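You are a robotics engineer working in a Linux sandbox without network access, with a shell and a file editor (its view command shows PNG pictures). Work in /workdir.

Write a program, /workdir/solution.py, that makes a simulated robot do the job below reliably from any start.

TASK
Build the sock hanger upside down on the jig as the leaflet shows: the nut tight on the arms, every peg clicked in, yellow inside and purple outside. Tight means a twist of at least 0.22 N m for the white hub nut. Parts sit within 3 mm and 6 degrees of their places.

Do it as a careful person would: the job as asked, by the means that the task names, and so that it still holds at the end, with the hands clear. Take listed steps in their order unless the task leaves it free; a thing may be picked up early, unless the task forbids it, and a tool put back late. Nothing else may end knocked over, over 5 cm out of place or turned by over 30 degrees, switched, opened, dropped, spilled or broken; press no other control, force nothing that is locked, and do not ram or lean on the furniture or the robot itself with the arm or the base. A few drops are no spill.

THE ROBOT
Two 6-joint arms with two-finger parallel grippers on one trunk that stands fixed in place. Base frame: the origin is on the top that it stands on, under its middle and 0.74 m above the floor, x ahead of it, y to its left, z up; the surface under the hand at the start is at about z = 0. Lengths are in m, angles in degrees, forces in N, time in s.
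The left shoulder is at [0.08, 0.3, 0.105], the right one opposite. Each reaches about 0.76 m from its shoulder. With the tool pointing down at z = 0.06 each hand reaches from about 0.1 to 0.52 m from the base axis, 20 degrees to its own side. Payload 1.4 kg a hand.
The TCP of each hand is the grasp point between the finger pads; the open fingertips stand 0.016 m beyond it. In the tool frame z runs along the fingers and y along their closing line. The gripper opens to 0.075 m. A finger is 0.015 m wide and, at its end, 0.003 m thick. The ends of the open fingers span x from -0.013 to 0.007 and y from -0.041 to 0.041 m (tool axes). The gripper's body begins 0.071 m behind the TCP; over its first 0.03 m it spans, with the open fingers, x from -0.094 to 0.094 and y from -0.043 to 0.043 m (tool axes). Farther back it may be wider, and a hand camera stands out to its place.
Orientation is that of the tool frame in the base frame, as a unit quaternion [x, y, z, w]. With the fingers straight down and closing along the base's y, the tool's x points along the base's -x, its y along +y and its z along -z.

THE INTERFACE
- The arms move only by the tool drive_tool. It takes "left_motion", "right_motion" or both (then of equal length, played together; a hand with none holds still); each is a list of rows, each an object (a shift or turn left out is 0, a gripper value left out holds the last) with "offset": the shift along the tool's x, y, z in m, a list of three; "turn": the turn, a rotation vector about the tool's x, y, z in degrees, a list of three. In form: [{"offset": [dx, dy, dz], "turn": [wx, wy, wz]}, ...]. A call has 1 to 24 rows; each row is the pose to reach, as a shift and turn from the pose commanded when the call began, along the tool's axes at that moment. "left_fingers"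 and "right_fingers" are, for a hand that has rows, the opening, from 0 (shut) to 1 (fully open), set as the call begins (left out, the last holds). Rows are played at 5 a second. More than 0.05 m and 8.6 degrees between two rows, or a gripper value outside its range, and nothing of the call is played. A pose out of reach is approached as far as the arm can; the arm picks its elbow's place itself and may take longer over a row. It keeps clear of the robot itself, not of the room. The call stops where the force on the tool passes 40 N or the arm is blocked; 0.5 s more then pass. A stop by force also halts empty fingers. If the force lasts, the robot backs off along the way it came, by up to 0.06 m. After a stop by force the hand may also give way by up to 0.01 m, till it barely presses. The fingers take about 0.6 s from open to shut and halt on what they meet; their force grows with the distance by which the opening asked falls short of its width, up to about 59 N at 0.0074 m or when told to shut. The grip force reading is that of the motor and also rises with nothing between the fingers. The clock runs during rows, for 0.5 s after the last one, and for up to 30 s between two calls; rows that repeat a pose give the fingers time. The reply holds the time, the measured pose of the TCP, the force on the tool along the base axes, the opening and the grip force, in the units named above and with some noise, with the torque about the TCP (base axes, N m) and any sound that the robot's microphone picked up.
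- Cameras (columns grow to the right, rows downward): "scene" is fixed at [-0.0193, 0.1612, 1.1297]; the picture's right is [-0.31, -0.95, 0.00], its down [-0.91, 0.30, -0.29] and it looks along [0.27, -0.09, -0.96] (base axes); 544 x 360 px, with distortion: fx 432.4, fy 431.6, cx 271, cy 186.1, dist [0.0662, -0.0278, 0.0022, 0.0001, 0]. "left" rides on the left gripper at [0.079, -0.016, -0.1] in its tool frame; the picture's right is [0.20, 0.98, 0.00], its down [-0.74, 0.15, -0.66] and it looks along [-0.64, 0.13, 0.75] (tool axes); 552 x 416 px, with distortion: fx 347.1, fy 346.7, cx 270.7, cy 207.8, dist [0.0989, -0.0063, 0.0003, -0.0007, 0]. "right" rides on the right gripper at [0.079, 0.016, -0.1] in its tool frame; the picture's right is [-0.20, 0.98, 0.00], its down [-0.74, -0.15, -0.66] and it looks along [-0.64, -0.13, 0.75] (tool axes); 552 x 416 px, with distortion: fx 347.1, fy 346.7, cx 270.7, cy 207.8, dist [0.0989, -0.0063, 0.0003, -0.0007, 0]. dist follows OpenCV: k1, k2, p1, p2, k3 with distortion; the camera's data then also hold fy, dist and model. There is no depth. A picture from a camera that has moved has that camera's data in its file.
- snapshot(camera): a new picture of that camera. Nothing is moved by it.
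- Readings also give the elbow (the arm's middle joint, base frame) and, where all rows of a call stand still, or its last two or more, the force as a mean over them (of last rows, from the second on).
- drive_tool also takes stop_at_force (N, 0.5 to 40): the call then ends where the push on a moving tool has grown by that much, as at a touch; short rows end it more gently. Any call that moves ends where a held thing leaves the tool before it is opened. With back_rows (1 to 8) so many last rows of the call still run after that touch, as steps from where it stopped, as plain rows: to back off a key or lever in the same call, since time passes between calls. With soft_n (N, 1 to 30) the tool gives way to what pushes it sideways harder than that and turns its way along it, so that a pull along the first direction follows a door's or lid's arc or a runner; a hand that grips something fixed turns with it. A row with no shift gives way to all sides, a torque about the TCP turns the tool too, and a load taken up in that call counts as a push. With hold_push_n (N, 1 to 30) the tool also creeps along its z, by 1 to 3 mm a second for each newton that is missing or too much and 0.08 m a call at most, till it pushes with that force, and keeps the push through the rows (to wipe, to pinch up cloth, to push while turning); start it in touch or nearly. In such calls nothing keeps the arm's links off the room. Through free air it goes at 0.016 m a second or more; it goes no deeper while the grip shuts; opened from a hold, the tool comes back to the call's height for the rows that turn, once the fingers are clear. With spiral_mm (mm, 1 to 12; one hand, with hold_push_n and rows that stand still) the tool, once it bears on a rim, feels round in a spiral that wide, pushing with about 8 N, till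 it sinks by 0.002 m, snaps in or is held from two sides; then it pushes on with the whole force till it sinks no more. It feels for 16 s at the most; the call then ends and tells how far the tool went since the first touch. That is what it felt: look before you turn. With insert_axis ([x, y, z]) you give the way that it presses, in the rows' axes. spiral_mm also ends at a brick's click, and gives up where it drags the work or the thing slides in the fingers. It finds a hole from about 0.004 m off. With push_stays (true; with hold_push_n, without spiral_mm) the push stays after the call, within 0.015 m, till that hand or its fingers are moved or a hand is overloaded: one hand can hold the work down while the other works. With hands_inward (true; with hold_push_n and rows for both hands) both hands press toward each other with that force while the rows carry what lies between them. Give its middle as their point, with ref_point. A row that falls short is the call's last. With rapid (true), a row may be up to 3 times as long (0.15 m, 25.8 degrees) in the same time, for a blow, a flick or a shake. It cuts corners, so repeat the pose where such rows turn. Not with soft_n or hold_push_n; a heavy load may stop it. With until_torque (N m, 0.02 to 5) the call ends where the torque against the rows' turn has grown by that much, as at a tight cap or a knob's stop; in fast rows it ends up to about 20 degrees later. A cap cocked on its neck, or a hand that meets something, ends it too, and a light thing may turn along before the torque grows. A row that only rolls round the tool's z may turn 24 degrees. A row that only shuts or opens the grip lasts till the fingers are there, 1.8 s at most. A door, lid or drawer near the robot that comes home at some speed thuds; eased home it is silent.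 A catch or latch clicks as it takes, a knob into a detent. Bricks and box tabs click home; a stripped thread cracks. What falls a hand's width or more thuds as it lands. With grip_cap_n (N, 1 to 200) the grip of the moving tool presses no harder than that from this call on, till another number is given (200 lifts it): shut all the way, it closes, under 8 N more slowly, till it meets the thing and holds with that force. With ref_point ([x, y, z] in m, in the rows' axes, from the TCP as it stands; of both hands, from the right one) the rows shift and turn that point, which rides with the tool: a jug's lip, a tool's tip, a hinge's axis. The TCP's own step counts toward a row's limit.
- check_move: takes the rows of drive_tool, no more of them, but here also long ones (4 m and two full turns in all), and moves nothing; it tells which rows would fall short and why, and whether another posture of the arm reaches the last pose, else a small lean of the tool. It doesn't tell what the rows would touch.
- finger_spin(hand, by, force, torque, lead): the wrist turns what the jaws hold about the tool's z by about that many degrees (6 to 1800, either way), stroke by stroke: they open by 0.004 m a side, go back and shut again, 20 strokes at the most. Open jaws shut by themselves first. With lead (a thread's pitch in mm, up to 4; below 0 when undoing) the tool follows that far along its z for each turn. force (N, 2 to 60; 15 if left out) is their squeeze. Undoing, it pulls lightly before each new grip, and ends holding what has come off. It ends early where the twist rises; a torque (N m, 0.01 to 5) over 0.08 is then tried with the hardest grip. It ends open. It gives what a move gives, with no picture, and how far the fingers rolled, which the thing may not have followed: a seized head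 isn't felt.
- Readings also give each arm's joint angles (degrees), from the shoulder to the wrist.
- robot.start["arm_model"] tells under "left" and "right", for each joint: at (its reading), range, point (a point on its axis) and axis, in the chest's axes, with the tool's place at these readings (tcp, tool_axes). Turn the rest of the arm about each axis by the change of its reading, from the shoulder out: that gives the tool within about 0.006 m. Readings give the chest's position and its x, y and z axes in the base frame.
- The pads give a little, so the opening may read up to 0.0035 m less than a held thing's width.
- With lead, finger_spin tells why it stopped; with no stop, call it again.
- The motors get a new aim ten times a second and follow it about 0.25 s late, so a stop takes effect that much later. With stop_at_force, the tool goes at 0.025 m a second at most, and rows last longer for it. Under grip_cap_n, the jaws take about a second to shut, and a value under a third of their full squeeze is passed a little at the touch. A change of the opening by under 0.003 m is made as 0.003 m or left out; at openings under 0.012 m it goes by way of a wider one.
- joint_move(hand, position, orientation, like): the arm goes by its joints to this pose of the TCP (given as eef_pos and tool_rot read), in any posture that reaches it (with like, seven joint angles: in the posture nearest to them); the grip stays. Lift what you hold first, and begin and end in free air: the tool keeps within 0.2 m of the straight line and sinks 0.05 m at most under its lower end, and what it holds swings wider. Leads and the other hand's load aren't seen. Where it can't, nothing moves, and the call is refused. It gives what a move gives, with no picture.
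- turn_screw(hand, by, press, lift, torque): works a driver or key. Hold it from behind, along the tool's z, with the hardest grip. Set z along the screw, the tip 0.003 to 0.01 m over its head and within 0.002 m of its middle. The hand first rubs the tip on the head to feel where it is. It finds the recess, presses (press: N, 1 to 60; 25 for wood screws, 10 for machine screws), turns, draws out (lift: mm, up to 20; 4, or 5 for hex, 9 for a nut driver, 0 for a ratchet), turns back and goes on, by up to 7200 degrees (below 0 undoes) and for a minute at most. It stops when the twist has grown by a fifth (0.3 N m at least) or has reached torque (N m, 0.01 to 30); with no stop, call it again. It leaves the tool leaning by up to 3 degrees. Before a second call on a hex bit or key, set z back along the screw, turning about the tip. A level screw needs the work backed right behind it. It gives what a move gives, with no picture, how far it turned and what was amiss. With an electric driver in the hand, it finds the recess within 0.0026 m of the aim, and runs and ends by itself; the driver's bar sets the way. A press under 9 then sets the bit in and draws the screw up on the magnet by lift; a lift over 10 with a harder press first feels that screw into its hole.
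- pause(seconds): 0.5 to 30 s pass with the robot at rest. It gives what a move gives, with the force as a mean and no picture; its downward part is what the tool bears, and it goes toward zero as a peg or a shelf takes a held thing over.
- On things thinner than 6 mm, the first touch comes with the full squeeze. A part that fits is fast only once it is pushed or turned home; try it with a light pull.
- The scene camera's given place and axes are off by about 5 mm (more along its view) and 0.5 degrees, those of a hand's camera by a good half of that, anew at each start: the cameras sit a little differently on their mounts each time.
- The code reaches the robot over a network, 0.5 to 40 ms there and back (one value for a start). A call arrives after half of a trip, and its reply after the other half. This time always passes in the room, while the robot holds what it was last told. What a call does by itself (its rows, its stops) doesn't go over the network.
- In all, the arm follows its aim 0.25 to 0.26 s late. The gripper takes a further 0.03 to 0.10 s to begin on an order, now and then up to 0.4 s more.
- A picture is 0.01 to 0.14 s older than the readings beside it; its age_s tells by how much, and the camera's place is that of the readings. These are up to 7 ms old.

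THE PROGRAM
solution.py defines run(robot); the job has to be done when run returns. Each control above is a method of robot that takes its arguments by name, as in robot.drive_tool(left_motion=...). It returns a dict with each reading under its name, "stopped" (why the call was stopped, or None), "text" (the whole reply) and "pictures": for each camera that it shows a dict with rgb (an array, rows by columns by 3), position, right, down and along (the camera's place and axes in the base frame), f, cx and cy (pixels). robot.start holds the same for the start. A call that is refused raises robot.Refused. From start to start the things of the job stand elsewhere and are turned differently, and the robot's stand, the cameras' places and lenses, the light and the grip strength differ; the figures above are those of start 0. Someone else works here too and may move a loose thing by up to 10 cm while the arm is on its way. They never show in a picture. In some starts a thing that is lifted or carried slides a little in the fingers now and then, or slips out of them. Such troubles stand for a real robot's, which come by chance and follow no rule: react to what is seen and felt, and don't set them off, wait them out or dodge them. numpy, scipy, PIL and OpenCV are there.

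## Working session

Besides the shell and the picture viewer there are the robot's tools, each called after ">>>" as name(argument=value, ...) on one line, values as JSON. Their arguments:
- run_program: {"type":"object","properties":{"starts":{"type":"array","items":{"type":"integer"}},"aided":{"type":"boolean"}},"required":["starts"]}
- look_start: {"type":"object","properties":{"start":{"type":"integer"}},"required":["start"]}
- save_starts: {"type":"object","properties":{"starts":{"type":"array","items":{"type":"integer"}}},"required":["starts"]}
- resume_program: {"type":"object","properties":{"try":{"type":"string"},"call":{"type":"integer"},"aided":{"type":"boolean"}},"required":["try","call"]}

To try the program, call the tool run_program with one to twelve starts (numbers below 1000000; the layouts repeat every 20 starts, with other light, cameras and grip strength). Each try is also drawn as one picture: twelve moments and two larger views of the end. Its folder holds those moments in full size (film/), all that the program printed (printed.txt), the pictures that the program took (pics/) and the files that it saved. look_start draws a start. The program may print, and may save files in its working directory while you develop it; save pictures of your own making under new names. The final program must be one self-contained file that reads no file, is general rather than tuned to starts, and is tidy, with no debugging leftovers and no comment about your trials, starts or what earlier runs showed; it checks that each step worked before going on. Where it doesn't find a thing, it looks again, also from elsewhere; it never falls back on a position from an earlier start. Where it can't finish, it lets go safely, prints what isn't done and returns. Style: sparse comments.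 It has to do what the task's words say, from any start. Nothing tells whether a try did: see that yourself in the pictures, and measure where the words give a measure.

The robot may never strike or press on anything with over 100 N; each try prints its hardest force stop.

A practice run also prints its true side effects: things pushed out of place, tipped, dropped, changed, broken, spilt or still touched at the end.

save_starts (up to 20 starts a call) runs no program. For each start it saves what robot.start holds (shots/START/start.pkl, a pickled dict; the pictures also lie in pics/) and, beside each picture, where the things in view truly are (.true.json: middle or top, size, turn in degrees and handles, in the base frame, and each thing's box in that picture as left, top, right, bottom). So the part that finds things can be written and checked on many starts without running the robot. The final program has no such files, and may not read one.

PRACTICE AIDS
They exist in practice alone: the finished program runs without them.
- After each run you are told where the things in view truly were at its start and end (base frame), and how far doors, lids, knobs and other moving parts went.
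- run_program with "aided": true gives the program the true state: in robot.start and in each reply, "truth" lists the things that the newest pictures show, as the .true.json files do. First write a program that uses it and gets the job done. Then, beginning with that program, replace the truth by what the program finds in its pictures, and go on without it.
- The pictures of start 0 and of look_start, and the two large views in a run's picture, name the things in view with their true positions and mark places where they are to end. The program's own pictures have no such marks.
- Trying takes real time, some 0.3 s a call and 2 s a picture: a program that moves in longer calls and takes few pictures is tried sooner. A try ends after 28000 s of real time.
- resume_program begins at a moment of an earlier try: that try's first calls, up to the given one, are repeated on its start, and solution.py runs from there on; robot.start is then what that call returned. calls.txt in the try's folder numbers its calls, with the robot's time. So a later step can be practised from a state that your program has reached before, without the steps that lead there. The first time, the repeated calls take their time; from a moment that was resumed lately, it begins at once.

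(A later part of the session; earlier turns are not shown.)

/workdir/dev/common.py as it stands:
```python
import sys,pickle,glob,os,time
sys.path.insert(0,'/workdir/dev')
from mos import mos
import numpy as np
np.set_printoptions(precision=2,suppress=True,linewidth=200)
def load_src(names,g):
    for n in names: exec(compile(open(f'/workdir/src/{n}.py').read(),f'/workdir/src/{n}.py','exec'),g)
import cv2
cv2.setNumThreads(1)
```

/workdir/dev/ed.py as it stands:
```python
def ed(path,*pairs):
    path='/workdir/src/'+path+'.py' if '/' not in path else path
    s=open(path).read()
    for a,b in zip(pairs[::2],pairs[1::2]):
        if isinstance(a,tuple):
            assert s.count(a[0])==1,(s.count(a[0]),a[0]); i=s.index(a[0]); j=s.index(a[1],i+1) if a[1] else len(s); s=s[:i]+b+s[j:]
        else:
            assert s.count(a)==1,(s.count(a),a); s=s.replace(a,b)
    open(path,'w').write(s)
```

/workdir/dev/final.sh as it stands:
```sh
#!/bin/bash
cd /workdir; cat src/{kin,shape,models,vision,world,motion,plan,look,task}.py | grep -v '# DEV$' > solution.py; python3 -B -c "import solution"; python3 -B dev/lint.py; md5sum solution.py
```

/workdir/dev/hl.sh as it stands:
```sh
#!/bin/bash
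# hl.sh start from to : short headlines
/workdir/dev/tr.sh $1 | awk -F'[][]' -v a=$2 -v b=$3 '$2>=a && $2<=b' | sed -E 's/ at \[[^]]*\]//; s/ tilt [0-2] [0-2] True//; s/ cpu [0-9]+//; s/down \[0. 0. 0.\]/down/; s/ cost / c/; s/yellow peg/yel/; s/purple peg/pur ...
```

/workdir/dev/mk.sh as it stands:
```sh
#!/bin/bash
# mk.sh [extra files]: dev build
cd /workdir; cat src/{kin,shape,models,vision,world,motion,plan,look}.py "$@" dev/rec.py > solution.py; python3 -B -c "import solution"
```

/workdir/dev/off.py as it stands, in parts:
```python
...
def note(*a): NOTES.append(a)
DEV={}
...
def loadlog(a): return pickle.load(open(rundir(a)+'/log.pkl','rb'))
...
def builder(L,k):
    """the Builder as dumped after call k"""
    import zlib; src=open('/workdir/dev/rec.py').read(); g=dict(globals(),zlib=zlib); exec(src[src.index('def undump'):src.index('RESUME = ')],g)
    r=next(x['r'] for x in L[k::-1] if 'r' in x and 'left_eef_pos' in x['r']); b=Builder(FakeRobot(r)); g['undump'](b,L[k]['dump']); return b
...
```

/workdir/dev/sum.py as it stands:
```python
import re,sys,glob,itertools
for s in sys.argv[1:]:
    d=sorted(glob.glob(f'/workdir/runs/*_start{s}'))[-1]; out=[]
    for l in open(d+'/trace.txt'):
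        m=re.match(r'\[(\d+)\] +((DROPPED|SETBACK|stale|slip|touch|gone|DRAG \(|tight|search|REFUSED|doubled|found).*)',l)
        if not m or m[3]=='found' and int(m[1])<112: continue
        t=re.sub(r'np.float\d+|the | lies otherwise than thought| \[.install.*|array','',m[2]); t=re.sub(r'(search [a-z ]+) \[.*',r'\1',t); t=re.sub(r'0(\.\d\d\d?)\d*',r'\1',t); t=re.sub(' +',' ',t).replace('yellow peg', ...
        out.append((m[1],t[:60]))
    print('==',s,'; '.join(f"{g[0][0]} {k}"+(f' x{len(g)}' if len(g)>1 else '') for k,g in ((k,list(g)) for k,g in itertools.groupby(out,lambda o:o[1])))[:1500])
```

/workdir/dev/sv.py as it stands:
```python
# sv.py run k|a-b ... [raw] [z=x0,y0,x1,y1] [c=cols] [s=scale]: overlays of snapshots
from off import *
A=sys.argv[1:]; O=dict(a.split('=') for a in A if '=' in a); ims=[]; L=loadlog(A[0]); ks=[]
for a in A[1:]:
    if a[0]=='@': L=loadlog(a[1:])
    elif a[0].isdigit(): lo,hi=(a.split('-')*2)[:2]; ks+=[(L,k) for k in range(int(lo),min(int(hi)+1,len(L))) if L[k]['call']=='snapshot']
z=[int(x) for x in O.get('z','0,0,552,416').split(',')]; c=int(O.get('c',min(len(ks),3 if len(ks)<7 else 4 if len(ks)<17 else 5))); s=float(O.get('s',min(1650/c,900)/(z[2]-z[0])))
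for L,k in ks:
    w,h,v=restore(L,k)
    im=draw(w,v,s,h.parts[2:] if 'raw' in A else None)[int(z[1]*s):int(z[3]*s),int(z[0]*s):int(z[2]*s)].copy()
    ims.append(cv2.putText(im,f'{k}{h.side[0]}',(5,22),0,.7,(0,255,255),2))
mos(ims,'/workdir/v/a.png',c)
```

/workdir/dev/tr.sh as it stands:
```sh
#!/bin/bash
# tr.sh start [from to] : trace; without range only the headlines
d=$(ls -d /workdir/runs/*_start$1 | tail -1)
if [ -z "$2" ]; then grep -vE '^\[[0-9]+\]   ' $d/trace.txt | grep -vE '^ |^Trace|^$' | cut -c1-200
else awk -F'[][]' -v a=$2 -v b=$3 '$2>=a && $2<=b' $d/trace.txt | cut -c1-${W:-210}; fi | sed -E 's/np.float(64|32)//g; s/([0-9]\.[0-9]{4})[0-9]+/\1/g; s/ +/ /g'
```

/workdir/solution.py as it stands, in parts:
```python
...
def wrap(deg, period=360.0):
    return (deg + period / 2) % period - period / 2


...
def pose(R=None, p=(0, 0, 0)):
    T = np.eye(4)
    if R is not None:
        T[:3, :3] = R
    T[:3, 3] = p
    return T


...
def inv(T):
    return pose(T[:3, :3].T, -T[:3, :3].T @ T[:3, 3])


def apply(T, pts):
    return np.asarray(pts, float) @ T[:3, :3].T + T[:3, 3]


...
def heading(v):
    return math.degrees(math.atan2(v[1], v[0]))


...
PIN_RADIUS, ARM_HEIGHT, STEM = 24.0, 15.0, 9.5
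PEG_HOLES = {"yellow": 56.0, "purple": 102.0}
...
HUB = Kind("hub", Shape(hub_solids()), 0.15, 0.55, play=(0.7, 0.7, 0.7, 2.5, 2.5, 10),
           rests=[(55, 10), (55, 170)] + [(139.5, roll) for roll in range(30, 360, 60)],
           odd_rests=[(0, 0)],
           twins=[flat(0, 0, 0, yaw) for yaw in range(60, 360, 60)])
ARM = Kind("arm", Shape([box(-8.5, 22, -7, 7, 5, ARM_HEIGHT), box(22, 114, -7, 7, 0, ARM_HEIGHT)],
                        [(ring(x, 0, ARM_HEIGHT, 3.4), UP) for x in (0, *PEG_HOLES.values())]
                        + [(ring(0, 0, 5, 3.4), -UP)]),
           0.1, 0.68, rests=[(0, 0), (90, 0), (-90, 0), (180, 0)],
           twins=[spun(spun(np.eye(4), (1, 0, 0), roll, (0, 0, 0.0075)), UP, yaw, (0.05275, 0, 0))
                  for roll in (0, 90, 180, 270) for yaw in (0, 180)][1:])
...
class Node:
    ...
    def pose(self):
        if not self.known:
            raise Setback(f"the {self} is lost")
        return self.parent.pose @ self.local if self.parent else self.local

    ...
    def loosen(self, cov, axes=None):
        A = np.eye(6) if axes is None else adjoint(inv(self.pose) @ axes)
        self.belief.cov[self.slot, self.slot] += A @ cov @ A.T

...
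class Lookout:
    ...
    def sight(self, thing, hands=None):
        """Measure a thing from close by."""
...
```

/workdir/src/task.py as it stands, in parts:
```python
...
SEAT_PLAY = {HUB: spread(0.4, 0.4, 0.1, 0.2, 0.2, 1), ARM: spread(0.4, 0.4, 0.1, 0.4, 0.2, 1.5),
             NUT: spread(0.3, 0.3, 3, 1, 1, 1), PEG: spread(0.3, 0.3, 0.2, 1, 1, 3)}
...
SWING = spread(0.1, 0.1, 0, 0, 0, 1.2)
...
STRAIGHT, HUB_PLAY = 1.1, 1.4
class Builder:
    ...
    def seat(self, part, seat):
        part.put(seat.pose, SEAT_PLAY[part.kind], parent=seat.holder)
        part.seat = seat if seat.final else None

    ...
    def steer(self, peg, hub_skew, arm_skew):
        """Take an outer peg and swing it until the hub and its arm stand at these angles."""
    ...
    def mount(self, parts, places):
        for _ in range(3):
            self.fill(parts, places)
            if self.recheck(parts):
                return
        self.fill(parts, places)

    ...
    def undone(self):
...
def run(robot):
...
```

```bash
cd /workdir/dev && python3 -B - <<'E'
from ed import ed
ed('task','STRAIGHT, HUB_PLAY = 1.1, 1.4','STRAIGHT, HUB_PLAY = 0.6, 1.5',
('    def skew(self, part):','    def steer('),'''    def skew(self, part):
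        """How many degrees the hub stands off its slot, or an arm's outer hole off its line."""
        turn = inv(part.seat.local) @ part.local if part.kind is ARM else pose(part.local[:3, :3])
        return wrap(heading(apply(turn, (PEG_HOLES["purple"] / 1000, 0, 0))), 60)

    def strays(self):
        """How far (mm) each outer hole lies off its line, by the hub and by the jig."""
        own = np.radians([self.skew(arm) for arm in self.world.arms]) * PEG_HOLES["purple"]
        shared = math.radians(self.skew(self.world.hub)) * (PIN_RADIUS + PEG_HOLES["purple"])
        return np.array([own, own + shared])

    def gauge(self, arm):
        self.world.hub.loosen(SEAT_PLAY[HUB] / 10)
        arm.loosen(SWING)
        self.sight(arm)
        note("swung", self.skew(arm), self.skew(self.world.hub))  # DEV
        return self.skew(arm)

''',('    def align(self):','    def mount('),'''    def straighten(self, pegs):
        """Swing the pegs' arms into line with the hub, aiming past it by what they spring back."""
        lead = 0.4
        for peg, attempt in itertools.product(pegs, range(3)):
            skew = self.skew(peg.parent)
            if abs(skew) > STRAIGHT + 0.15 * attempt:
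                way = -np.sign(skew)  # the hub turns to the end of its play before the arm gives
                play = max(HUB_PLAY, way * self.skew(self.world.hub))
                with contextlib.suppress(Setback):
                    self.steer(peg, way * play, way * lead)
                    lead = np.clip(lead - 0.6 * way * self.gauge(peg.parent), 0, 1.5)

    def square(self, pegs):
        """Turn the whole star into line with the jig."""
        for peg in pegs[:3]:
            own, total = self.strays()
            if abs(total.min() + total.max()) < 1.2:
                break
            best = -math.degrees((own.min() + own.max()) / 2 / (PIN_RADIUS + PEG_HOLES["purple"]))
            with contextlib.suppress(Setback):
                self.steer(peg, best, self.skew(peg.parent))
            self.gauge(peg.parent)

    def align(self):
        outer = [peg for peg in self.world.pegs if peg.colour == "purple"]
        for limit in (1.6, 2.0, 2.3, np.inf):
            for peg in outer:
                self.gauge(peg.parent)
            note("strays", self.strays().ravel())  # DEV
            if abs(self.strays()).max() < limit:
                break
            self.straighten(outer)
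            self.square(sorted(outer, key=lambda peg: abs(self.skew(peg.parent))))

''',('    def undone(self):','def run('),'''    def undone(self):
        faults = [f"{part} not mounted" for part in self.world.parts if not part.seat]
        if self.tight:
            faults += ["arm out of line"] * sum(abs(self.strays()).max(0) > 3)
        else:
            faults.append("nut not tight")
        return [f"{faults.count(fault)} x {fault}" for fault in dict.fromkeys(faults)]


''',('    undone = builder.undone()',None),'''    if undone := builder.undone():
        print(f"Not done: {', '.join(undone)}.")
    else:
        print(f"The sock hanger is built, true to {abs(builder.strays()).max():.1f} mm.")
''')
E
./final.sh; cd ..; dev/mk.sh src/task.py; grep -n "^DROPS\|^CAP" solution.py; cd dev; python3 -B -c "
from off import *
L=loadlog('029:66'); k=max(i for i,e in enumerate(L) if 'dump' in e); b=builder(L,k); print(b.strays().round(1), b.undone())"
```

```text
undefined []
unused ['run']
unused attrs set()
_add_solid {'edges'}
2625 lines
8d3b4dfdd2b87d2800fcd48b179ee557  solution.py
2710:CAP = 4000
2711:DROPS = None
[[ 4.7  2.2  2.   1.8  6.1  0.2]
 [ 2.8  0.3  0.1 -0.1  4.2 -1.7]] ['2 x arm out of line']
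```

>>> run_program(starts=[77,78,81,84,86,89])

```text
start 77: the program ran to its end; ended at 2013 s after 1295 calls; force stops 0; side effects: none; picture: runs/033_start77/film.png
truly, at the start (base frame, m): hanger hub middle [0.583, -0.231, 0.029], turned -80.0 degrees; hanger arm middle [0.248, 0.42, 0.008], turned 87.0 degrees; hanger arm middle [0.169, 0.182, 0.008], turned -137.0 degrees; hanger arm middle [0.445, 0.406, 0.008], turned 157.0 degrees; hanger arm middle [0.328, 0.324, 0.008], turned -70.0 degrees; hanger arm middle [0.431, 0.245, 0.008], turned -143.0 degrees; hanger arm middle [0.569, 0.297, 0.008], turned -100.0 degrees; white hub nut middle [0.428, -0.396, 0.011], turned 88.0 degrees; yellow hanger peg middle [0.277, -0.19, 0.037], turned -90.0 degrees; yellow hanger peg middle [0.325, -0.24, 0.037], turned -90.0 degrees; yellow hanger peg middle [0.277, -0.29, 0.037], turned -90.0 degrees; yellow hanger peg middle [0.325, -0.34, 0.037], turned -90.0 degrees; yellow hanger peg middle [0.373, -0.24, 0.037], turned -90.0 degrees; yellow hanger peg middle [0.373, -0.29, 0.037], turned -90.0 degrees; purple hanger peg middle [0.277, -0.24, 0.037], turned -90.0 degrees; purple hanger peg middle [0.277, -0.34, 0.037], turned -90.0 degrees
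truly, at the end (base frame, m): hanger hub middle [0.39, 0.05, 0.062], turned -89.0 degrees; hanger arm middle [0.39, -0.028, 0.078], turned -90.0 degrees; hanger arm middle [0.324, 0.011, 0.078], turned -150.0 degrees; hanger arm middle [0.39, 0.126, 0.078], turned 91.0 degrees; hanger arm middle [0.457, 0.011, 0.078], turned -29.0 degrees; hanger arm middle [0.324, 0.087, 0.078], turned 150.0 degrees; hanger arm middle [0.456, 0.088, 0.078], turned 30.0 degrees; white hub nut middle [0.39, 0.05, 0.096], turned 132.0 degrees; yellow hanger peg middle [0.459, 0.09, 0.106], turned 28.0 degrees; yellow hanger peg middle [0.321, 0.009, 0.107], turned -149.0 degrees; yellow hanger peg middle [0.39, 0.129, 0.106], turned -89.0 degrees; yellow hanger peg middle [0.39, -0.031, 0.106], turned -90.0 degrees; yellow hanger peg middle [0.321, 0.089, 0.106], turned -29.0 degrees; yellow hanger peg middle [0.459, 0.01, 0.106], turned -29.0 degrees; purple hanger peg middle [0.499, 0.113, 0.106], turned -150.0 degrees; purple hanger peg middle [0.39, -0.077, 0.106], turned -90.0 degrees
The sock hanger is built, true to 1.7 mm.
cpu 92

start 78: the program ran to its end; ended at 2043 s after 1289 calls; force stops 0; side effects: none; picture: runs/033_start78/film.png
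truly, at the start (base frame, m): hanger hub middle [0.611, -0.382, 0.041], turned 123.0 degrees; hanger arm middle [0.18, 0.364, 0.008], turned 84.0 degrees; hanger arm middle [0.147, 0.043, 0.008], turned -158.0 degrees; hanger arm middle [0.342, 0.369, 0.008], turned -36.0 degrees; hanger arm middle [0.168, 0.164, 0.008], turned -112.0 degrees; hanger arm middle [0.431, 0.205, 0.008], turned 28.0 degrees; hanger arm middle [0.452, 0.405, 0.008], turned 107.0 degrees; yellow hanger peg middle [0.227, -0.24, 0.037], turned -90.0 degrees; yellow hanger peg middle [0.275, -0.29, 0.037], turned -90.0 degrees; yellow hanger peg middle [0.227, -0.34, 0.037], turned -90.0 degrees; yellow hanger peg middle [0.275, -0.39, 0.037], turned -90.0 degrees; yellow hanger peg middle [0.323, -0.29, 0.037], turned -90.0 degrees; yellow hanger peg middle [0.323, -0.34, 0.037], turned -90.0 degrees; purple hanger peg middle [0.227, -0.29, 0.037], turned -90.0 degrees; purple hanger peg middle [0.227, -0.39, 0.037], turned -90.0 degrees; purple hanger peg middle [0.275, -0.24, 0.037], turned -90.0 degrees
truly, at the end (base frame, m): hanger hub middle [0.34, 0.001, 0.062], turned 90.0 degrees; hanger arm middle [0.406, 0.039, 0.078], turned 31.0 degrees; hanger arm middle [0.34, 0.077, 0.078], turned 90.0 degrees; hanger arm middle [0.407, -0.038, 0.078], turned -30.0 degrees; hanger arm middle [0.273, -0.038, 0.078], turned -150.0 degrees; hanger arm middle [0.34, -0.077, 0.078], turned -90.0 degrees; hanger arm middle [0.273, 0.038, 0.078], turned 151.0 degrees; white hub nut middle [0.34, 0.001, 0.096], turned 104.0 degrees; yellow hanger peg middle [0.27, -0.039, 0.106], turned -149.0 degrees; yellow hanger peg middle [0.409, -0.04, 0.106], turned -30.0 degrees; yellow hanger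 peg middle [0.34, -0.08, 0.106], turned 90.0 degrees; yellow hanger peg middle [0.409, 0.041, 0.106], turned 32.0 degrees; yellow hanger peg middle [0.34, 0.08, 0.106], turned -89.0 degrees; yellow hanger peg middle [0.27, 0.04, 0.106], turned -30.0 degrees; purple hanger peg middle [0.449, -0.063, 0.106], turned -30.0 degrees; purple hanger peg middle [0.34, 0.126, 0.106], turned 90.0 degrees
The sock hanger is built, true to 1.1 mm.
cpu 106

start 81: the program ran to its end; ended at 1695 s after 1095 calls; force stops 0; side effects: none; picture: runs/033_start81/film.png
truly, at the start (base frame, m): hanger hub middle [0.573, 0.049, 0.03], turned -85.0 degrees; hanger arm middle [0.173, 0.436, 0.008], turned 9.0 degrees; hanger arm middle [0.568, 0.54, 0.008], turned -101.0 degrees; hanger arm middle [0.151, 0.611, 0.008], turned -166.0 degrees; hanger arm middle [0.44, 0.564, 0.008], turned 97.0 degrees; hanger arm middle [0.244, 0.705, 0.008], turned -20.0 degrees; hanger arm middle [0.363, 0.608, 0.008], turned -89.0 degrees; white hub nut middle [0.237, -0.116, 0.011], turned 29.0 degrees; yellow hanger peg middle [0.277, 0.11, 0.037], turned -90.0 degrees; yellow hanger peg middle [0.325, 0.06, 0.037], turned -90.0 degrees; yellow hanger peg middle [0.277, 0.01, 0.037], turned -90.0 degrees; yellow hanger peg middle [0.325, -0.04, 0.037], turned -90.0 degrees; yellow hanger peg middle [0.373, 0.06, 0.037], turned -90.0 degrees; yellow hanger peg middle [0.373, 0.01, 0.037], turned -90.0 degrees; purple hanger peg middle [0.277, 0.06, 0.037], turned -90.0 degrees; purple hanger peg middle [0.277, -0.04, 0.037], turned -90.0 degrees
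truly, at the end (base frame, m): hanger hub middle [0.39, 0.349, 0.062], turned -90.0 degrees; hanger arm middle [0.457, 0.311, 0.078], turned -30.0 degrees; hanger arm middle [0.323, 0.311, 0.078], turned -150.0 degrees; hanger arm middle [0.389, 0.273, 0.078], turned -90.0 degrees; hanger arm middle [0.457, 0.388, 0.078], turned 30.0 degrees; hanger arm middle [0.39, 0.426, 0.078], turned 90.0 degrees; hanger arm middle [0.323, 0.388, 0.078], turned 150.0 degrees; white hub nut middle [0.39, 0.349, 0.096], turned 96.0 degrees; yellow hanger peg middle [0.32, 0.39, 0.106], turned -30.0 degrees; yellow hanger peg middle [0.39, 0.429, 0.106], turned -90.0 degrees; yellow hanger peg middle [0.459, 0.309, 0.106], turned -30.0 degrees; yellow hanger peg middle [0.46, 0.389, 0.106], turned 29.0 degrees; yellow hanger peg middle [0.32, 0.31, 0.106], turned 30.0 degrees; yellow hanger peg middle [0.389, 0.27, 0.106], turned -90.0 degrees; purple hanger peg middle [0.28, 0.413, 0.106], turned -32.0 degrees; purple hanger peg middle [0.499, 0.286, 0.107], turned -28.0 degrees
The sock hanger is built, true to 1.1 mm.
cpu 114

start 84: the program ran to its end; ended at 1981 s after 1269 calls; force stops 1, the hardest at 40 N; side effects: none; picture: runs/033_start84/film.png
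truly, at the start (base frame, m): hanger hub middle [0.434, -0.271, 0.041], turned -78.0 degrees; hanger arm middle [0.282, 0.274, 0.008], turned 119.0 degrees; hanger arm middle [0.25, 0.372, 0.008], turned -9.0 degrees; hanger arm middle [0.124, 0.215, 0.008], turned 90.0 degrees; hanger arm middle [0.506, 0.335, 0.008], turned -169.0 degrees; hanger arm middle [0.44, 0.242, 0.008], turned 1.0 degrees; hanger arm middle [0.381, 0.455, 0.008], turned 10.0 degrees; white hub nut middle [0.65, -0.242, 0.011], turned -3.0 degrees; yellow hanger peg middle [0.277, -0.19, 0.037], turned -90.0 degrees; yellow hanger peg middle [0.325, -0.24, 0.037], turned -90.0 degrees; yellow hanger peg middle [0.277, -0.29, 0.037], turned -90.0 degrees; yellow hanger peg middle [0.325, -0.34, 0.037], turned -90.0 degrees; yellow hanger peg middle [0.373, -0.24, 0.037], turned -90.0 degrees; yellow hanger peg middle [0.373, -0.29, 0.037], turned -90.0 degrees; purple hanger peg middle [0.277, -0.24, 0.037], turned -90.0 degrees; purple hanger peg middle [0.277, -0.34, 0.037], turned -90.0 degrees
truly, at the end (base frame, m): hanger hub middle [0.39, 0.05, 0.062], turned -90.0 degrees; hanger arm middle [0.391, 0.126, 0.078], turned 90.0 degrees; hanger arm middle [0.457, 0.089, 0.078], turned 30.0 degrees; hanger arm middle [0.322, 0.012, 0.078], turned -150.0 degrees; hanger arm middle [0.323, 0.088, 0.078], turned 151.0 degrees; hanger arm middle [0.456, 0.01, 0.078], turned -31.0 degrees; hanger arm middle [0.389, -0.028, 0.078], turned -90.0 degrees; white hub nut middle [0.39, 0.05, 0.096], turned 13.0 degrees; yellow hanger peg middle [0.459, 0.09, 0.106], turned 28.0 degrees; yellow hanger peg middle [0.319, 0.01, 0.106], turned -149.0 degrees; yellow hanger peg middle [0.391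, 0.129, 0.107], turned -90.0 degrees; yellow hanger peg middle [0.389, -0.031, 0.106], turned -90.0 degrees; yellow hanger peg middle [0.32, 0.09, 0.106], turned -28.0 degrees; yellow hanger peg middle [0.459, 0.008, 0.106], turned -30.0 degrees; purple hanger peg middle [0.391, 0.175, 0.106], turned -91.0 degrees; purple hanger peg middle [0.389, -0.077, 0.107], turned -93.0 degrees
The sock hanger is built, true to 1.8 mm.
cpu 96

start 86: the program ran to its end; ended at 2178 s after 1378 calls; force stops 0; side effects: none; picture: runs/033_start86/film.png
truly, at the start (base frame, m): hanger hub middle [0.184, -0.183, 0.041], turned 32.0 degrees; hanger arm middle [0.276, 0.284, 0.008], turned 27.0 degrees; hanger arm middle [0.624, 0.404, 0.008], turned -35.0 degrees; hanger arm middle [0.328, 0.415, 0.008], turned 124.0 degrees; hanger arm middle [0.534, 0.553, 0.008], turned 26.0 degrees; hanger arm middle [0.678, 0.3, 0.008], turned -154.0 degrees; hanger arm middle [0.773, 0.269, 0.008], turned -128.0 degrees; white hub nut middle [0.213, -0.233, 0.011], turned -131.0 degrees; yellow hanger peg middle [0.203, 0.094, 0.037], turned -135.0 degrees; yellow hanger peg middle [0.202, 0.025, 0.037], turned -135.0 degrees; yellow hanger peg middle [0.132, 0.023, 0.037], turned -135.0 degrees; yellow hanger peg middle [0.131, -0.046, 0.037], turned -135.0 degrees; yellow hanger peg middle [0.235, -0.009, 0.037], turned -135.0 degrees; yellow hanger peg middle [0.2, -0.045, 0.037], turned -135.0 degrees; purple hanger peg middle [0.097, -0.012, 0.037], turned -135.0 degrees; purple hanger peg middle [0.237, 0.06, 0.037], turned -135.0 degrees
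truly, at the end (base frame, m): hanger hub middle [0.452, 0.184, 0.062], turned 45.0 degrees; hanger arm middle [0.398, 0.13, 0.078], turned -136.0 degrees; hanger arm middle [0.527, 0.163, 0.078], turned -15.0 degrees; hanger arm middle [0.434, 0.258, 0.078], turned 104.0 degrees; hanger arm middle [0.507, 0.238, 0.078], turned 44.0 degrees; hanger arm middle [0.379, 0.204, 0.078], turned 166.0 degrees; hanger arm middle [0.472, 0.109, 0.078], turned -76.0 degrees; white hub nut middle [0.452, 0.184, 0.096], turned -78.0 degrees; yellow hanger peg middle [0.433, 0.261, 0.106], turned -76.0 degrees; yellow hanger peg middle [0.396, 0.128, 0.107], turned -136.0 degrees; yellow hanger peg middle [0.375, 0.205, 0.106], turned -15.0 degrees; yellow hanger peg middle [0.53, 0.163, 0.106], turned -17.0 degrees; yellow hanger peg middle [0.509, 0.241, 0.106], turned -136.0 degrees; yellow hanger peg middle [0.472, 0.106, 0.106], turned -75.0 degrees; purple hanger peg middle [0.362, 0.097, 0.107], turned -136.0 degrees; purple hanger peg middle [0.331, 0.216, 0.106], turned -15.0 degrees
The sock hanger is built, true to 1.8 mm.
cpu 118

start 89: the program ran to its end; ended at 2645 s after 1566 calls; force stops 0; side effects: none; picture: runs/033_start89/film.png
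truly, at the start (base frame, m): hanger hub middle [0.183, -0.238, 0.041], turned 47.0 degrees; hanger arm middle [0.533, 0.587, 0.008], turned 167.0 degrees; hanger arm middle [0.643, 0.494, 0.008], turned -110.0 degrees; hanger arm middle [0.622, 0.308, 0.008], turned 139.0 degrees; hanger arm middle [0.335, 0.501, 0.008], turned 108.0 degrees; hanger arm middle [0.725, 0.23, 0.008], turned -141.0 degrees; hanger arm middle [0.782, 0.352, 0.008], turned 55.0 degrees; white hub nut middle [0.086, -0.146, 0.011], turned -43.0 degrees; yellow hanger peg middle [0.203, 0.094, 0.037], turned -135.0 degrees; yellow hanger peg middle [0.202, 0.025, 0.037], turned -135.0 degrees; yellow hanger peg middle [0.132, 0.023, 0.037], turned -135.0 degrees; yellow hanger peg middle [0.131, -0.046, 0.037], turned -135.0 degrees; yellow hanger peg middle [0.235, -0.009, 0.037], turned -135.0 degrees; yellow hanger peg middle [0.2, -0.045, 0.037], turned -135.0 degrees; purple hanger peg middle [0.168, 0.059, 0.037], turned -135.0 degrees; purple hanger peg middle [0.097, -0.012, 0.037], turned -135.0 degrees
truly, at the end (base frame, m): hanger hub middle [0.453, 0.184, 0.062], turned -135.0 degrees; hanger arm middle [0.399, 0.129, 0.078], turned -135.0 degrees; hanger arm middle [0.506, 0.239, 0.078], turned 46.0 degrees; hanger arm middle [0.379, 0.204, 0.078], turned 165.0 degrees; hanger arm middle [0.433, 0.258, 0.078], turned 104.0 degrees; hanger arm middle [0.528, 0.165, 0.078], turned -15.0 degrees; hanger arm middle [0.473, 0.109, 0.078], turned -75.0 degrees; white hub nut middle [0.453, 0.184, 0.096], turned -61.0 degrees; yellow hanger peg middle [0.397, 0.126, 0.106], turned -135.0 degrees; yellow hanger peg middle [0.432, 0.261, 0.106], turned -76.0 degrees; yellow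 hanger peg middle [0.376, 0.204, 0.106], turned -15.0 degrees; yellow hanger peg middle [0.531, 0.164, 0.106], turned -16.0 degrees; yellow hanger peg middle [0.474, 0.106, 0.106], turned -75.0 degrees; yellow hanger peg middle [0.509, 0.241, 0.106], turned -134.0 degrees; purple hanger peg middle [0.364, 0.094, 0.106], turned -136.0 degrees; purple hanger peg middle [0.575, 0.152, 0.106], turned -14.0 degrees
The sock hanger is built, true to 1.4 mm.
cpu 207
```

```bash
cd /workdir; cp -r src src_033; cd dev; python3 -B sum.py 77 78 81 84 86 89 | cut -c1-900; ls ../runs/033_start77/film; python3 -B - <<'E'
from off import *
ims=[]
for s in (77,78,81,84,86,89):
    im=cv2.imread(f'/workdir/runs/033_start{s}/film.png'); print(im.shape); ims.append(im)
E
```

```text
== 77 148 stale hub; 580 tight .014
== 78 179 stale hub; 444 ! grip on arm failed; 444 search arm x4; 466 found arm [.14 .08 .01]; 703 tight .015
== 81 76 doubled arm; 175 search arm; 179 found arm [.57 .54 .01]; 179 search arm; 182 found arm [.44 .56 .01]; 347 slip .362 .784 ((.002), .546); 540 tight .014
== 84 620 tight .014
== 86 147 stale hub; 150 found arm [.78 .27 .01]; 150 found arm [.68 0.3 .01]; 214 ! arm NR x2; 321 ! grip on arm failed; 321 search arm x3; 331 DRAG (([-.14, .14, 0. ]), (9.749057443011848)); 341 search arm; 345 found arm [.78 .27 .01]; 345 DRAG (([-.14, .14, 0. ]), (9.854991586895952)); 356 search arm x2; 363 found arm [.57 .39 .01]; 366 found arm [.64 0.4 .01]; 406 ! grip on arm failed; 406 search arm; 410 found arm [.58 .43 .01]; 468 ! arm sits askew; 700 tight .014
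== 89 99 gone pur .234; 119 found nut [ .09 -.15 .01]; 207 ! hub slipped out; 207 search hub x3; 223 found hub [.49 0.4 .03]; 223 found arm [.63 .31 .01]; 226 found arm [.79 .35 .01]; 226 stale hub x2; 261 search arm; 265 found arm [.73 .23 .01]; 268 ! arm NR x2; 286 slip .358 .635 ((.008), 1.0866318745279266); 411 slip .422 .749 ((.001), 2.6004857507705226); 424 ! arm NR x2; 457 DRAG (([-.17, 0.1 , 0. ]), (4.069221296043246)); 467 search arm; 471 found arm [.76 .36 .01]; 471 DRAG (([-.17, 0.1 , 0. ]), (4.101549471827424)); 481 search arm x2; 488 found arm [.74 .37 .01]; 488 DRAG (([-.17, 0.1 , 0. ]), (1.7017137104373)); 500 found arm [.59 .46 .01]; 529 found arm [.55 .51 .01]; 529 DRAG (([-.11, -.11, 0. ]), (-6.2853651372544)); 538 found arm [.49 .46 .01]; 571 ! arm NR; 571 DRAG (([-.14, .14, 0. ]), (3.3587414285282833)); 582 search arm; 588 found arm [.73 .23 .01]; 588 DRAG (([-0.1 , .
00_0s.png
01_47s.png
02_129s.png
03_188s.png
04_294s.png
05_458s.png
06_708s.png
07_924s.png
08_1140s.png
09_1333s.png
10_1642s.png
11_2013s.png
(1000, 1280, 3)
(1000, 1280, 3)
(1000, 1280, 3)
(1000, 1280, 3)
(1000, 1280, 3)
(1000, 1280, 3)
```

View /workdir/runs/033_start84/film.png

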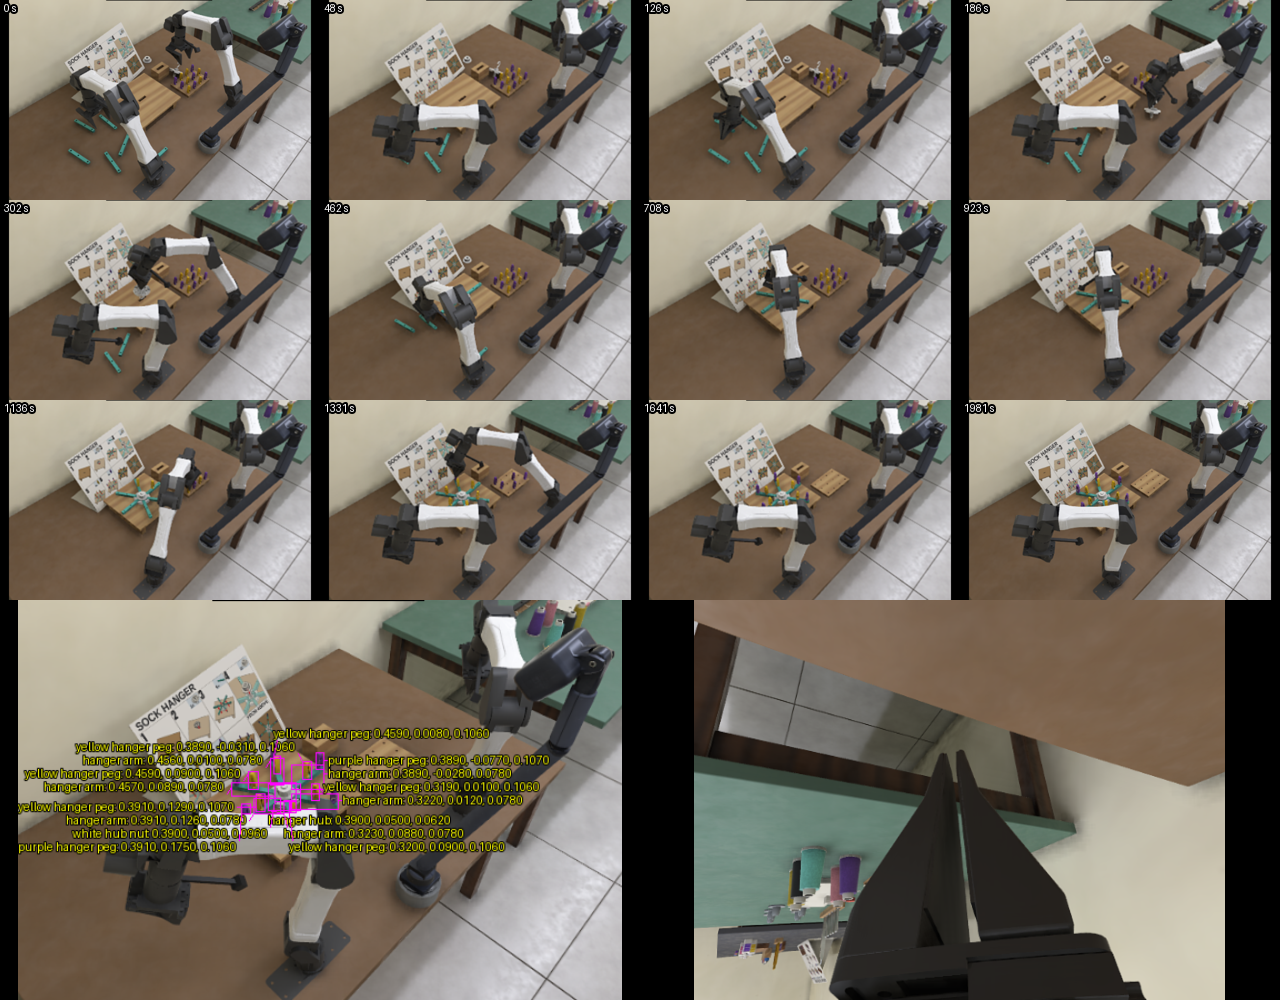

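```bash
cd /workdir; grep -n -i -B4 -A5 "passed\|force.*40\|stopped\|overload" runs/033_start84/trace.txt | cut -c1-230 | head -14; echo; grep -E "^\[(19[6-9]|20[0-7])\]" runs/033_start89/trace.txt | cut -c1-215; dev/hl.sh 89 120 262 | cut -c1-150; dev/hl.sh 89 585 720 | grep -v changed | cut -c1-130
```

```text
571-[591] stroke 140 False False 0.01541
572-[592]    l 989.5 tcp [388.42  48.4  109.44] lag [0.53 0.66 1.14] F [1.0, -1.4, 0.9] M [-0.03, 0.04, 0.02] w 0.0462 0.1  
573-[593]    l 992.2 tcp [388.22  47.74 111.05] lag [ 0.31  0.76 -0.59] F [-0.4, -0.1, 0.1] M [0.01, 0.03, -0.01] w 0.0462 0.1   settle [-0.17  0.14 -0.58]
574-[594]    l 994.6 tcp [388.16  47.63 110.72] lag [ 0.21  0.66 -0.29] F [0.32, -0.31, 0.43] M [-0.04, -0.04, 0.01] w 0.0325 14.6  
575:[595]    l 998.8 tcp [388.06  52.85 110.59] lag [ 3.45  1.23 -4.11] F [0.7, -0.4, 0.6] M [0.0, 0.0, -0.03] w 0.0325 14.8 stopped in row 11 (left hand): the torque grew by the amount asked; the commanded pose is now the measure
576-[596]    l 999.9 tcp [387.88  52.67 110.42] lag [0.16 0.21 0.21] F [0.14, 0.18, -0.02] M [-0.02, 0.03, 0.01] w 0.0465 0  
577-[597]    l 1002 tcp [387.6   45.76 109.29] lag [0.45 2.19 1.32] F [0.9, -0.3, 0.5] M [-0.03, -0.01, -0.07] w 0.0465 0  
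578-[599]   look arm 93 s50 r5 x2|arm 84 s53 r3 x3|arm 90 s36 r4 x71|arm 94 s44 r5 x39|arm 95 s68 r6 x4|hub 81 s48 r4 x5|nut 81 s87 r9 x1|arm 90 s35 r3 x80|arm 94 s44 r5 x37 +0pegs
579-[599] stroke 140 False True 0.01483
580-[600]    l 1004 tcp [387.1   48.45 107.11] lag [1.09 1.61 2.83] F [2.1, -1.4, 0.4] M [0.01, 0.03, -0.01] w 0.0465 0.1  
--
816-[831] down [0. 0. 0.] [-0.13 -0.49  7.08]
817-[832]    r 1333 tcp [499.01 -16.9  126.94] lag [-12.44 -10.06 -36.11] F [1.0, 1.1, 8.4] M [-0.02, 0.06, -0.03] w 0.015 60  
818-[833]    r 1334 tcp [498.38 -17.04 124.16] lag [-21.4  -19.96 -55.16] F [-4.6, -1.9, 9.4] M [0.08, -0.01, 0.03] w 0.015 59.9  

[196]    l 346.8 tcp [ 296.54 -232.99   53.88] lag [0.41 0.63 1.3 ] F [0.47, -0.48, -0.14] M [0.0, 0.03, -0.02] w 0.0109 59.5  
[196] gripped hub 0.0109 0.0111 (np.float64(0.0014573863081853648), 0.11402424191364621)
[197]    l 348.1 tcp [ 295.52 -231.13   57.95] lag [ 1.25 -1.8  10.62] F [3.9, -3.3, -2.0] M [0.02, 0.01, 0.09] w 0.0109 59  
[198] changed False
[198]   look hub* 61 s92 r11 x2 +0pegs
[198] PUT  hub [ 0.28 -0.27  0.05] left cost 8.584 w 0.0109 at [ -0.08 -33.12   5.34] lean 51 42 to [0.5  0.44 0.03] tilt 139 55 False cpu 56
[199]    l 356.7 tcp [ 301.73 -239.49  125.96] lag [-1.14 -2.76  7.89] F [1.9, -2.0, 0.0] M [0.01, 0.04, -0.05] w 0.0109 58.5  
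[200]    l 362 tcp [ 300.74 -216.99  223.51] lag [-0.04  0.14  8.93] F [0.5, -1.9, -0.7] M [0.02, -0.01, 0.0] w 0.0109 59.4  
[201]    l 367.3 tcp [274.45 -65.75 190.7 ] lag [1.24 0.4  3.08] F [0.0, -1.2, -0.3] M [-0.01, 0.05, 0.03] w 0.0109 58.7  
[202]    l 372.6 tcp [252.28  88.24 184.96] lag [0.   0.29 2.28] F [1.5, -1.5, 1.9] M [0.04, 0.03, 0.01] w 0.0109 58.8  
[203]    l 378 tcp [351.14 184.41 176.13] lag [ 1.68 -1.22  1.46] F [-0.1, 0.1, -0.8] M [0.03, 0.06, 0.02] w 0.0109 59  
[204]    l 383.3 tcp [410.79 309.77 168.24] lag [4.35 1.95 3.46] F [-3.9, -2.2, -3.2] M [0.01, -0.06, 0.02] w 0.0109 59.4  
[205]    l 388.6 tcp [462.94 388.73 167.69] lag [1.2  2.2  3.35] F [-1.1, -0.9, -0.7] M [-0.01, 0.02, -0.03] w 0.0109 58.6  
[206]    l 393.9 tcp [455.48 415.48 148.36] lag [-0.1   0.58  0.83] F [-1.6, 0.0, -0.8] M [-0.04, -0.02, 0.02] w 0.0109 59.2  
[207]    l 394.9 tcp [456.01 410.42 133.93] lag [ 47.95  12.97 -20.2 ] F [-1.0, 0.6, 1.1] M [-0.03, 0.02, -0.04] w 0 40 stopped in row 3 (left hand): the held thing left the tool; the commanded pose is now the measu
[207] SETBACK the hub slipped out ['install', 'set_down', 'hover', 'travel', 'play']
[207] search hub [ 0.11 -0.48  0.01]
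[132] gripped hub 0.0051 0.0055 ((0.0007), 0.1063)
[134] changed False
[134] PUT hub [ 0.18 -0.24 0.05] right c17.02 w 0.0051 lean 11 35 to [ 0.22 -0.17 0.03] tilt 139 139 False
[144] PICK hub [ 0.22 -0.18 0.04] right c19.08 w 0.012 lean 35 35 to [ 0.3 -0.26 0.03] tilt 140 139 False
[163] gripped hub 0.0109 0.012 ((0.0015), 0.3934)
[165] changed False
[165] PUT hub [ 0.22 -0.18 0.05] right c16.87 w 0.0109 lean 34 35 to [ 0.28 -0.26 0.03] tilt 140 139 False
[175] PICK hub [ 0.28 -0.27 0.04] left c12.18 w 0.0111 lean 52 42 to [0.5 0.44 0.03] tilt 140 55 False
[196] gripped hub 0.0109 0.0111 ((0.0014), 0.1140)
[198] changed False
[198] PUT hub [ 0.28 -0.27 0.05] left c8.584 w 0.0109 lean 51 42 to [0.5 0.44 0.03] tilt 139 55 False
[207] SETBACK the hub slipped out ['install', 'set_down', 'hover', 'travel', 'play']
[207] search hub [ 0.11 -0.48 0.01]
[213] search hub [ 0.11 -0.48 0.01]
[217] search hub [0.46 0.42 0.01]
[223] PICK hub [0.49 0.4 0.03] left c4.712 w 0.0155 lean 22 40 to [0.45 0.18 0.07] tilt 55 0 True
[226] stale the hub lies otherwise than thought
[226] PICK hub [0.49 0.4 0.03] left c4.743 w 0.0155 lean 21 40 to [0.45 0.18 0.07] tilt 55 0 True
[229] stale the hub lies otherwise than thought
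[229] PICK hub [0.49 0.4 0.03] left c4.753 w 0.0155 lean 21 40 to [0.45 0.18 0.07] tilt 55 0 True
[242] gripped hub 0.0144 0.0155 ((0.0008), 0.1870)
[244] changed False
[244] PUT hub [0.49 0.4 0.04] left c3.704 w 0.0144 lean 22 40 to [0.46 0.18 0.07] tilt 56 0 True
[258] down [-0.26 -0.36 0.96]
[261] seated hub [-0.06 0.18 1.35] 0.0708
[261] search arm [0.73 0.26 0.01]
[588] DRAG (array([-0.1 , 0.17, 0. ]), (9.4144))
[599] search arm [0.64 0.42 0.01]
[603] DRAG None
[606] SETBACK the arm can't be reached ['install', 'make_reachable']
[606] DRAG (array([-0.14, 0.14, 0. ]), (4.4088))
[617] search arm [0.58 0.4 0.01]
[621] DRAG (array([-0.14, 0.14, 0. ]), (4.1467))
[631] DRAG (array([-0.14, 0.14, 0. ]), (0.6096))
[641] search arm [0.5 0.42 0.01]
[646] DRAG (array([-0.14, 0.14, 0. ]), (-3.0574))
[657] search arm [0.5 0.43 0.01]
[661] search arm [0.56 0.39 0.01]
[664] search arm [0.65 0.39 0.01]
[667] search arm [0.62 0.36 0.01]
[670] PICK arm [0.62 0.35 0.01] left c13.09 w 0.014 lean 17 17 to [ 0.23 -0.24 0. ] tilt 0 0 False
[683] gripped arm 0.0133 0.014 ((0.0012), 0.0771)
[685] PUT arm [0.62 0.34 0.02] left c8.585 w 0.0133 lean 17 17 to [ 0.26 -0.22 0. ] tilt 1 0 False
[689] slip 0.5167 0.8972 ((0.0081), 0.6894)
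[689] stale the arm has slid in the fingers
[689] PUT arm [ 0.27 -0.17 0.02] left c8.564 w 0.0133 lean 17 16 to [ 0.27 -0.22 -0. ] tilt 1 0 False
[699] PICK arm [ 0.27 -0.16 0.01] right c5.087 w 0.014 lean 0 0 to [ 0.25 -0.15 0. ] tilt 0 0 False
[716] gripped arm 0.0133 0.014 ((0.0005), 0.1909)
[718] PUT arm [ 0.26 -0.16 0.02] right c4.804 w 0.0133 lean 0 0 to [ 0.25 -0.15 0. ] tilt 1 0 False
```

```bash
cd /workdir; grep -E "^\[(83[2-9]|84[0-4])\]" runs/033_start84/trace.txt | cut -c1-260; echo; grep -E "^\[(4(5[89]|6[0-7])|6(0[7-9]|1[0-7]))\]" runs/033_start89/trace.txt | cut -c1-190; cd dev; python3 -B sv.py 033:89 457-500 571-667 raw c=6
```

```text
[832]    r 1333 tcp [499.01 -16.9  126.94] lag [-12.44 -10.06 -36.11] F [1.0, 1.1, 8.4] M [-0.02, 0.06, -0.03] w 0.015 60  
[833]    r 1334 tcp [498.38 -17.04 124.16] lag [-21.4  -19.96 -55.16] F [-4.6, -1.9, 9.4] M [0.08, -0.01, 0.03] w 0.015 59.9  
[834]    r 1335 tcp [497.5  -17.5  122.27] lag [-32.29 -28.4  -73.49] F [2.3, 0.3, 17.0] M [0.06, 0.04, 0.05] w 0.015 59.8  
[835]    r 1337 tcp [500.87 -12.9  123.16] lag [-47.92 -42.84 -93.31] F [4.1, 2.6, 2.5] M [0.04, -0.02, 0.05] w 0.015 60.4 stopped in row 3 (right hand): the force on the tool passed its limit at 40 N (the readings are from after the stop); the commanded pose 
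[835] click 19.5 1
[836]    r 1338 tcp [496.56 -17.43 117.18] lag [4.1  4.9  6.42] F [-0.62, -0.31, -0.16] M [0.02, -0.03, 0.01] w 0.0252 0.2  {'stops so far': '1, the hardest at 40 N'}
[837]    r 1340 tcp [486.7  -35.3  133.54] lag [ 3.59  3.65 12.2 ] F [0.4, 0.4, -0.7] M [-0.03, 0.0, -0.01] w 0.0252 0  {'stops so far': '1, the hardest at 40 N'}
[838]   look arm 81 s44 r4 x8|arm 90 s67 r6 x13|nut 89 s32 r4 x1 +3pegs
[838] PICK purple peg [ 0.33 -0.19  0.04] left cost 3.501 w 0.0118 at [ 0.  0. 36.] lean 30 30 to [0.5  0.11 0.09] tilt 0 0 True cpu 74
[839]    r 1345 tcp [ 220.3  -491.47  217.65] lag [  2.2    2.61 -15.25] F [1.1, -0.3, 1.1] M [0.03, 0.01, 0.01] w 0.0252 0.2  {'stops so far': '1, the hardest at 40 N'}
[841]    l 1347 tcp [229.57 478.51 197.1 ] lag [-0.9   0.09 -0.45] F [-0.04, 0.04, -0.28] M [0.03, -0.01, -0.02] w 0.0262 0.1  {'stops so far': '1, the hardest at 40 N'}
[842]    l 1353 tcp [479.33  39.21 208.08] lag [ 2.37 -1.71 -2.9 ] F [-6.6, 3.1, -4.9] M [-0.05, -0.05, 0.08] w 0.0262 0.2  {'stops so far': '1, the hardest at 40 N'}
[843]    l 1356 tcp [ 322.34 -170.95   86.55] lag [ 4.16  1.37 -5.43] F [0.0, 0.9, -0.2] M [0.01, -0.04, -0.02] w 0.0262 0.1  {'stops so far': '1, the hardest at 40 N'}

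[458]    l 804.8 tcp [360.12 207.35 115.92] lag [-1.22  0.52  0.44] F [1.05, -0.36, -0.18] M [-0.02, 0.01, -0.03] w 0 40.2  
[459]    l 809.5 tcp [772.93 333.69  49.41] lag [-2.32  1.77 -0.92] F [2.8, 0.6, 0.7] M [0.02, 0.03, -0.05] w 0 40.2  
[461]   look arm 95 s82 r6 x2 +0pegs
[462]    l 813.1 tcp [770.6  335.98  37.17] lag [ 0.01 -0.47 -0.72] F [-11.2, -1.6, 0.0] M [0.02, -0.05, 0.0] w 0 40.4   settle [-0.01 -0.48 -0.66]
[463]    l 818.5 tcp [689.74 375.16  13.77] lag [-12.43   4.34 -18.  ] F [10.2, 2.2, 1.6] M [0.0, -0.02, -0.11] w 0 41  
[464]    l 824 tcp [598.2  428.64  16.35] lag [-0.92  3.71  3.15] F [5.3, 2.7, -3.0] M [-0.02, 0.08, -0.03] w 0 40.6  
[465]    l 824.7 tcp [598.91 431.74  20.51] lag [2.77 1.26 7.97] F [0.1, -0.4, -0.3] M [0.02, 0.05, -0.02] w 0 40.7  
[466]    l 825.8 tcp [598.85 431.21  37.31] lag [0.82 0.97 5.61] F [2.1, 1.6, -1.5] M [0.04, -0.01, 0.0] w 0 40.8  
[467]   look  +0pegs
[467] search arm [0.61 0.45 0.01]
[607]    l 1100 tcp [663.14 233.5  120.32] lag [ 0.24 -0.63 -0.25] F [1.97, -0.07, 0.08] M [-0.01, 0.07, 0.0] w 0 45.7  
[608]    l 1101 tcp [737.6  251.96  53.98] lag [ 0.05  1.01 -5.11] F [-4.8, -0.9, -0.2] M [0.03, -0.04, 0.03] w 0 45.3  
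[610]   look arm 98 s80 r6 x20 +0pegs
[611]    l 1105 tcp [736.63 251.16  36.6 ] lag [0.43 1.55 0.16] F [8.5, 1.4, -0.4] M [-0.06, 0.05, -0.04] w 0 45.7   settle [0.48 1.56 0.21]
[612]    l 1107 tcp [736.6  252.98  35.37] lag [ 0.44 -0.25  1.12] F [-7.0, -0.9, -1.3] M [0.02, -0.04, 0.0] w 0 45.5   settle [ 0.51 -0.27  1.45]
[613]    l 1113 tcp [671.06 310.93  14.66] lag [ -9.66   7.25 -13.48] F [3.2, -0.1, 1.4] M [0.0, -0.03, 0.01] w 0 44.7  
[614]    l 1118 tcp [595.62 388.99  17.27] lag [0.26 1.92 3.92] F [3.8, 2.0, -0.9] M [0.04, 0.06, -0.02] w 0 44.8  
[615]    l 1119 tcp [597.63 389.76  22.88] lag [1.52 0.89 5.92] F [-1.8, -0.9, -0.4] M [0.01, -0.01, 0.04] w 0 45  
[616]    l 1120 tcp [596.79 389.17  38.33] lag [1.53 0.6  7.18] F [-0.8, -0.1, -1.3] M [0.03, -0.05, -0.02] w 0 45.3  
[617]   look  +0pegs
[617] search arm [0.58 0.4  0.01]
```

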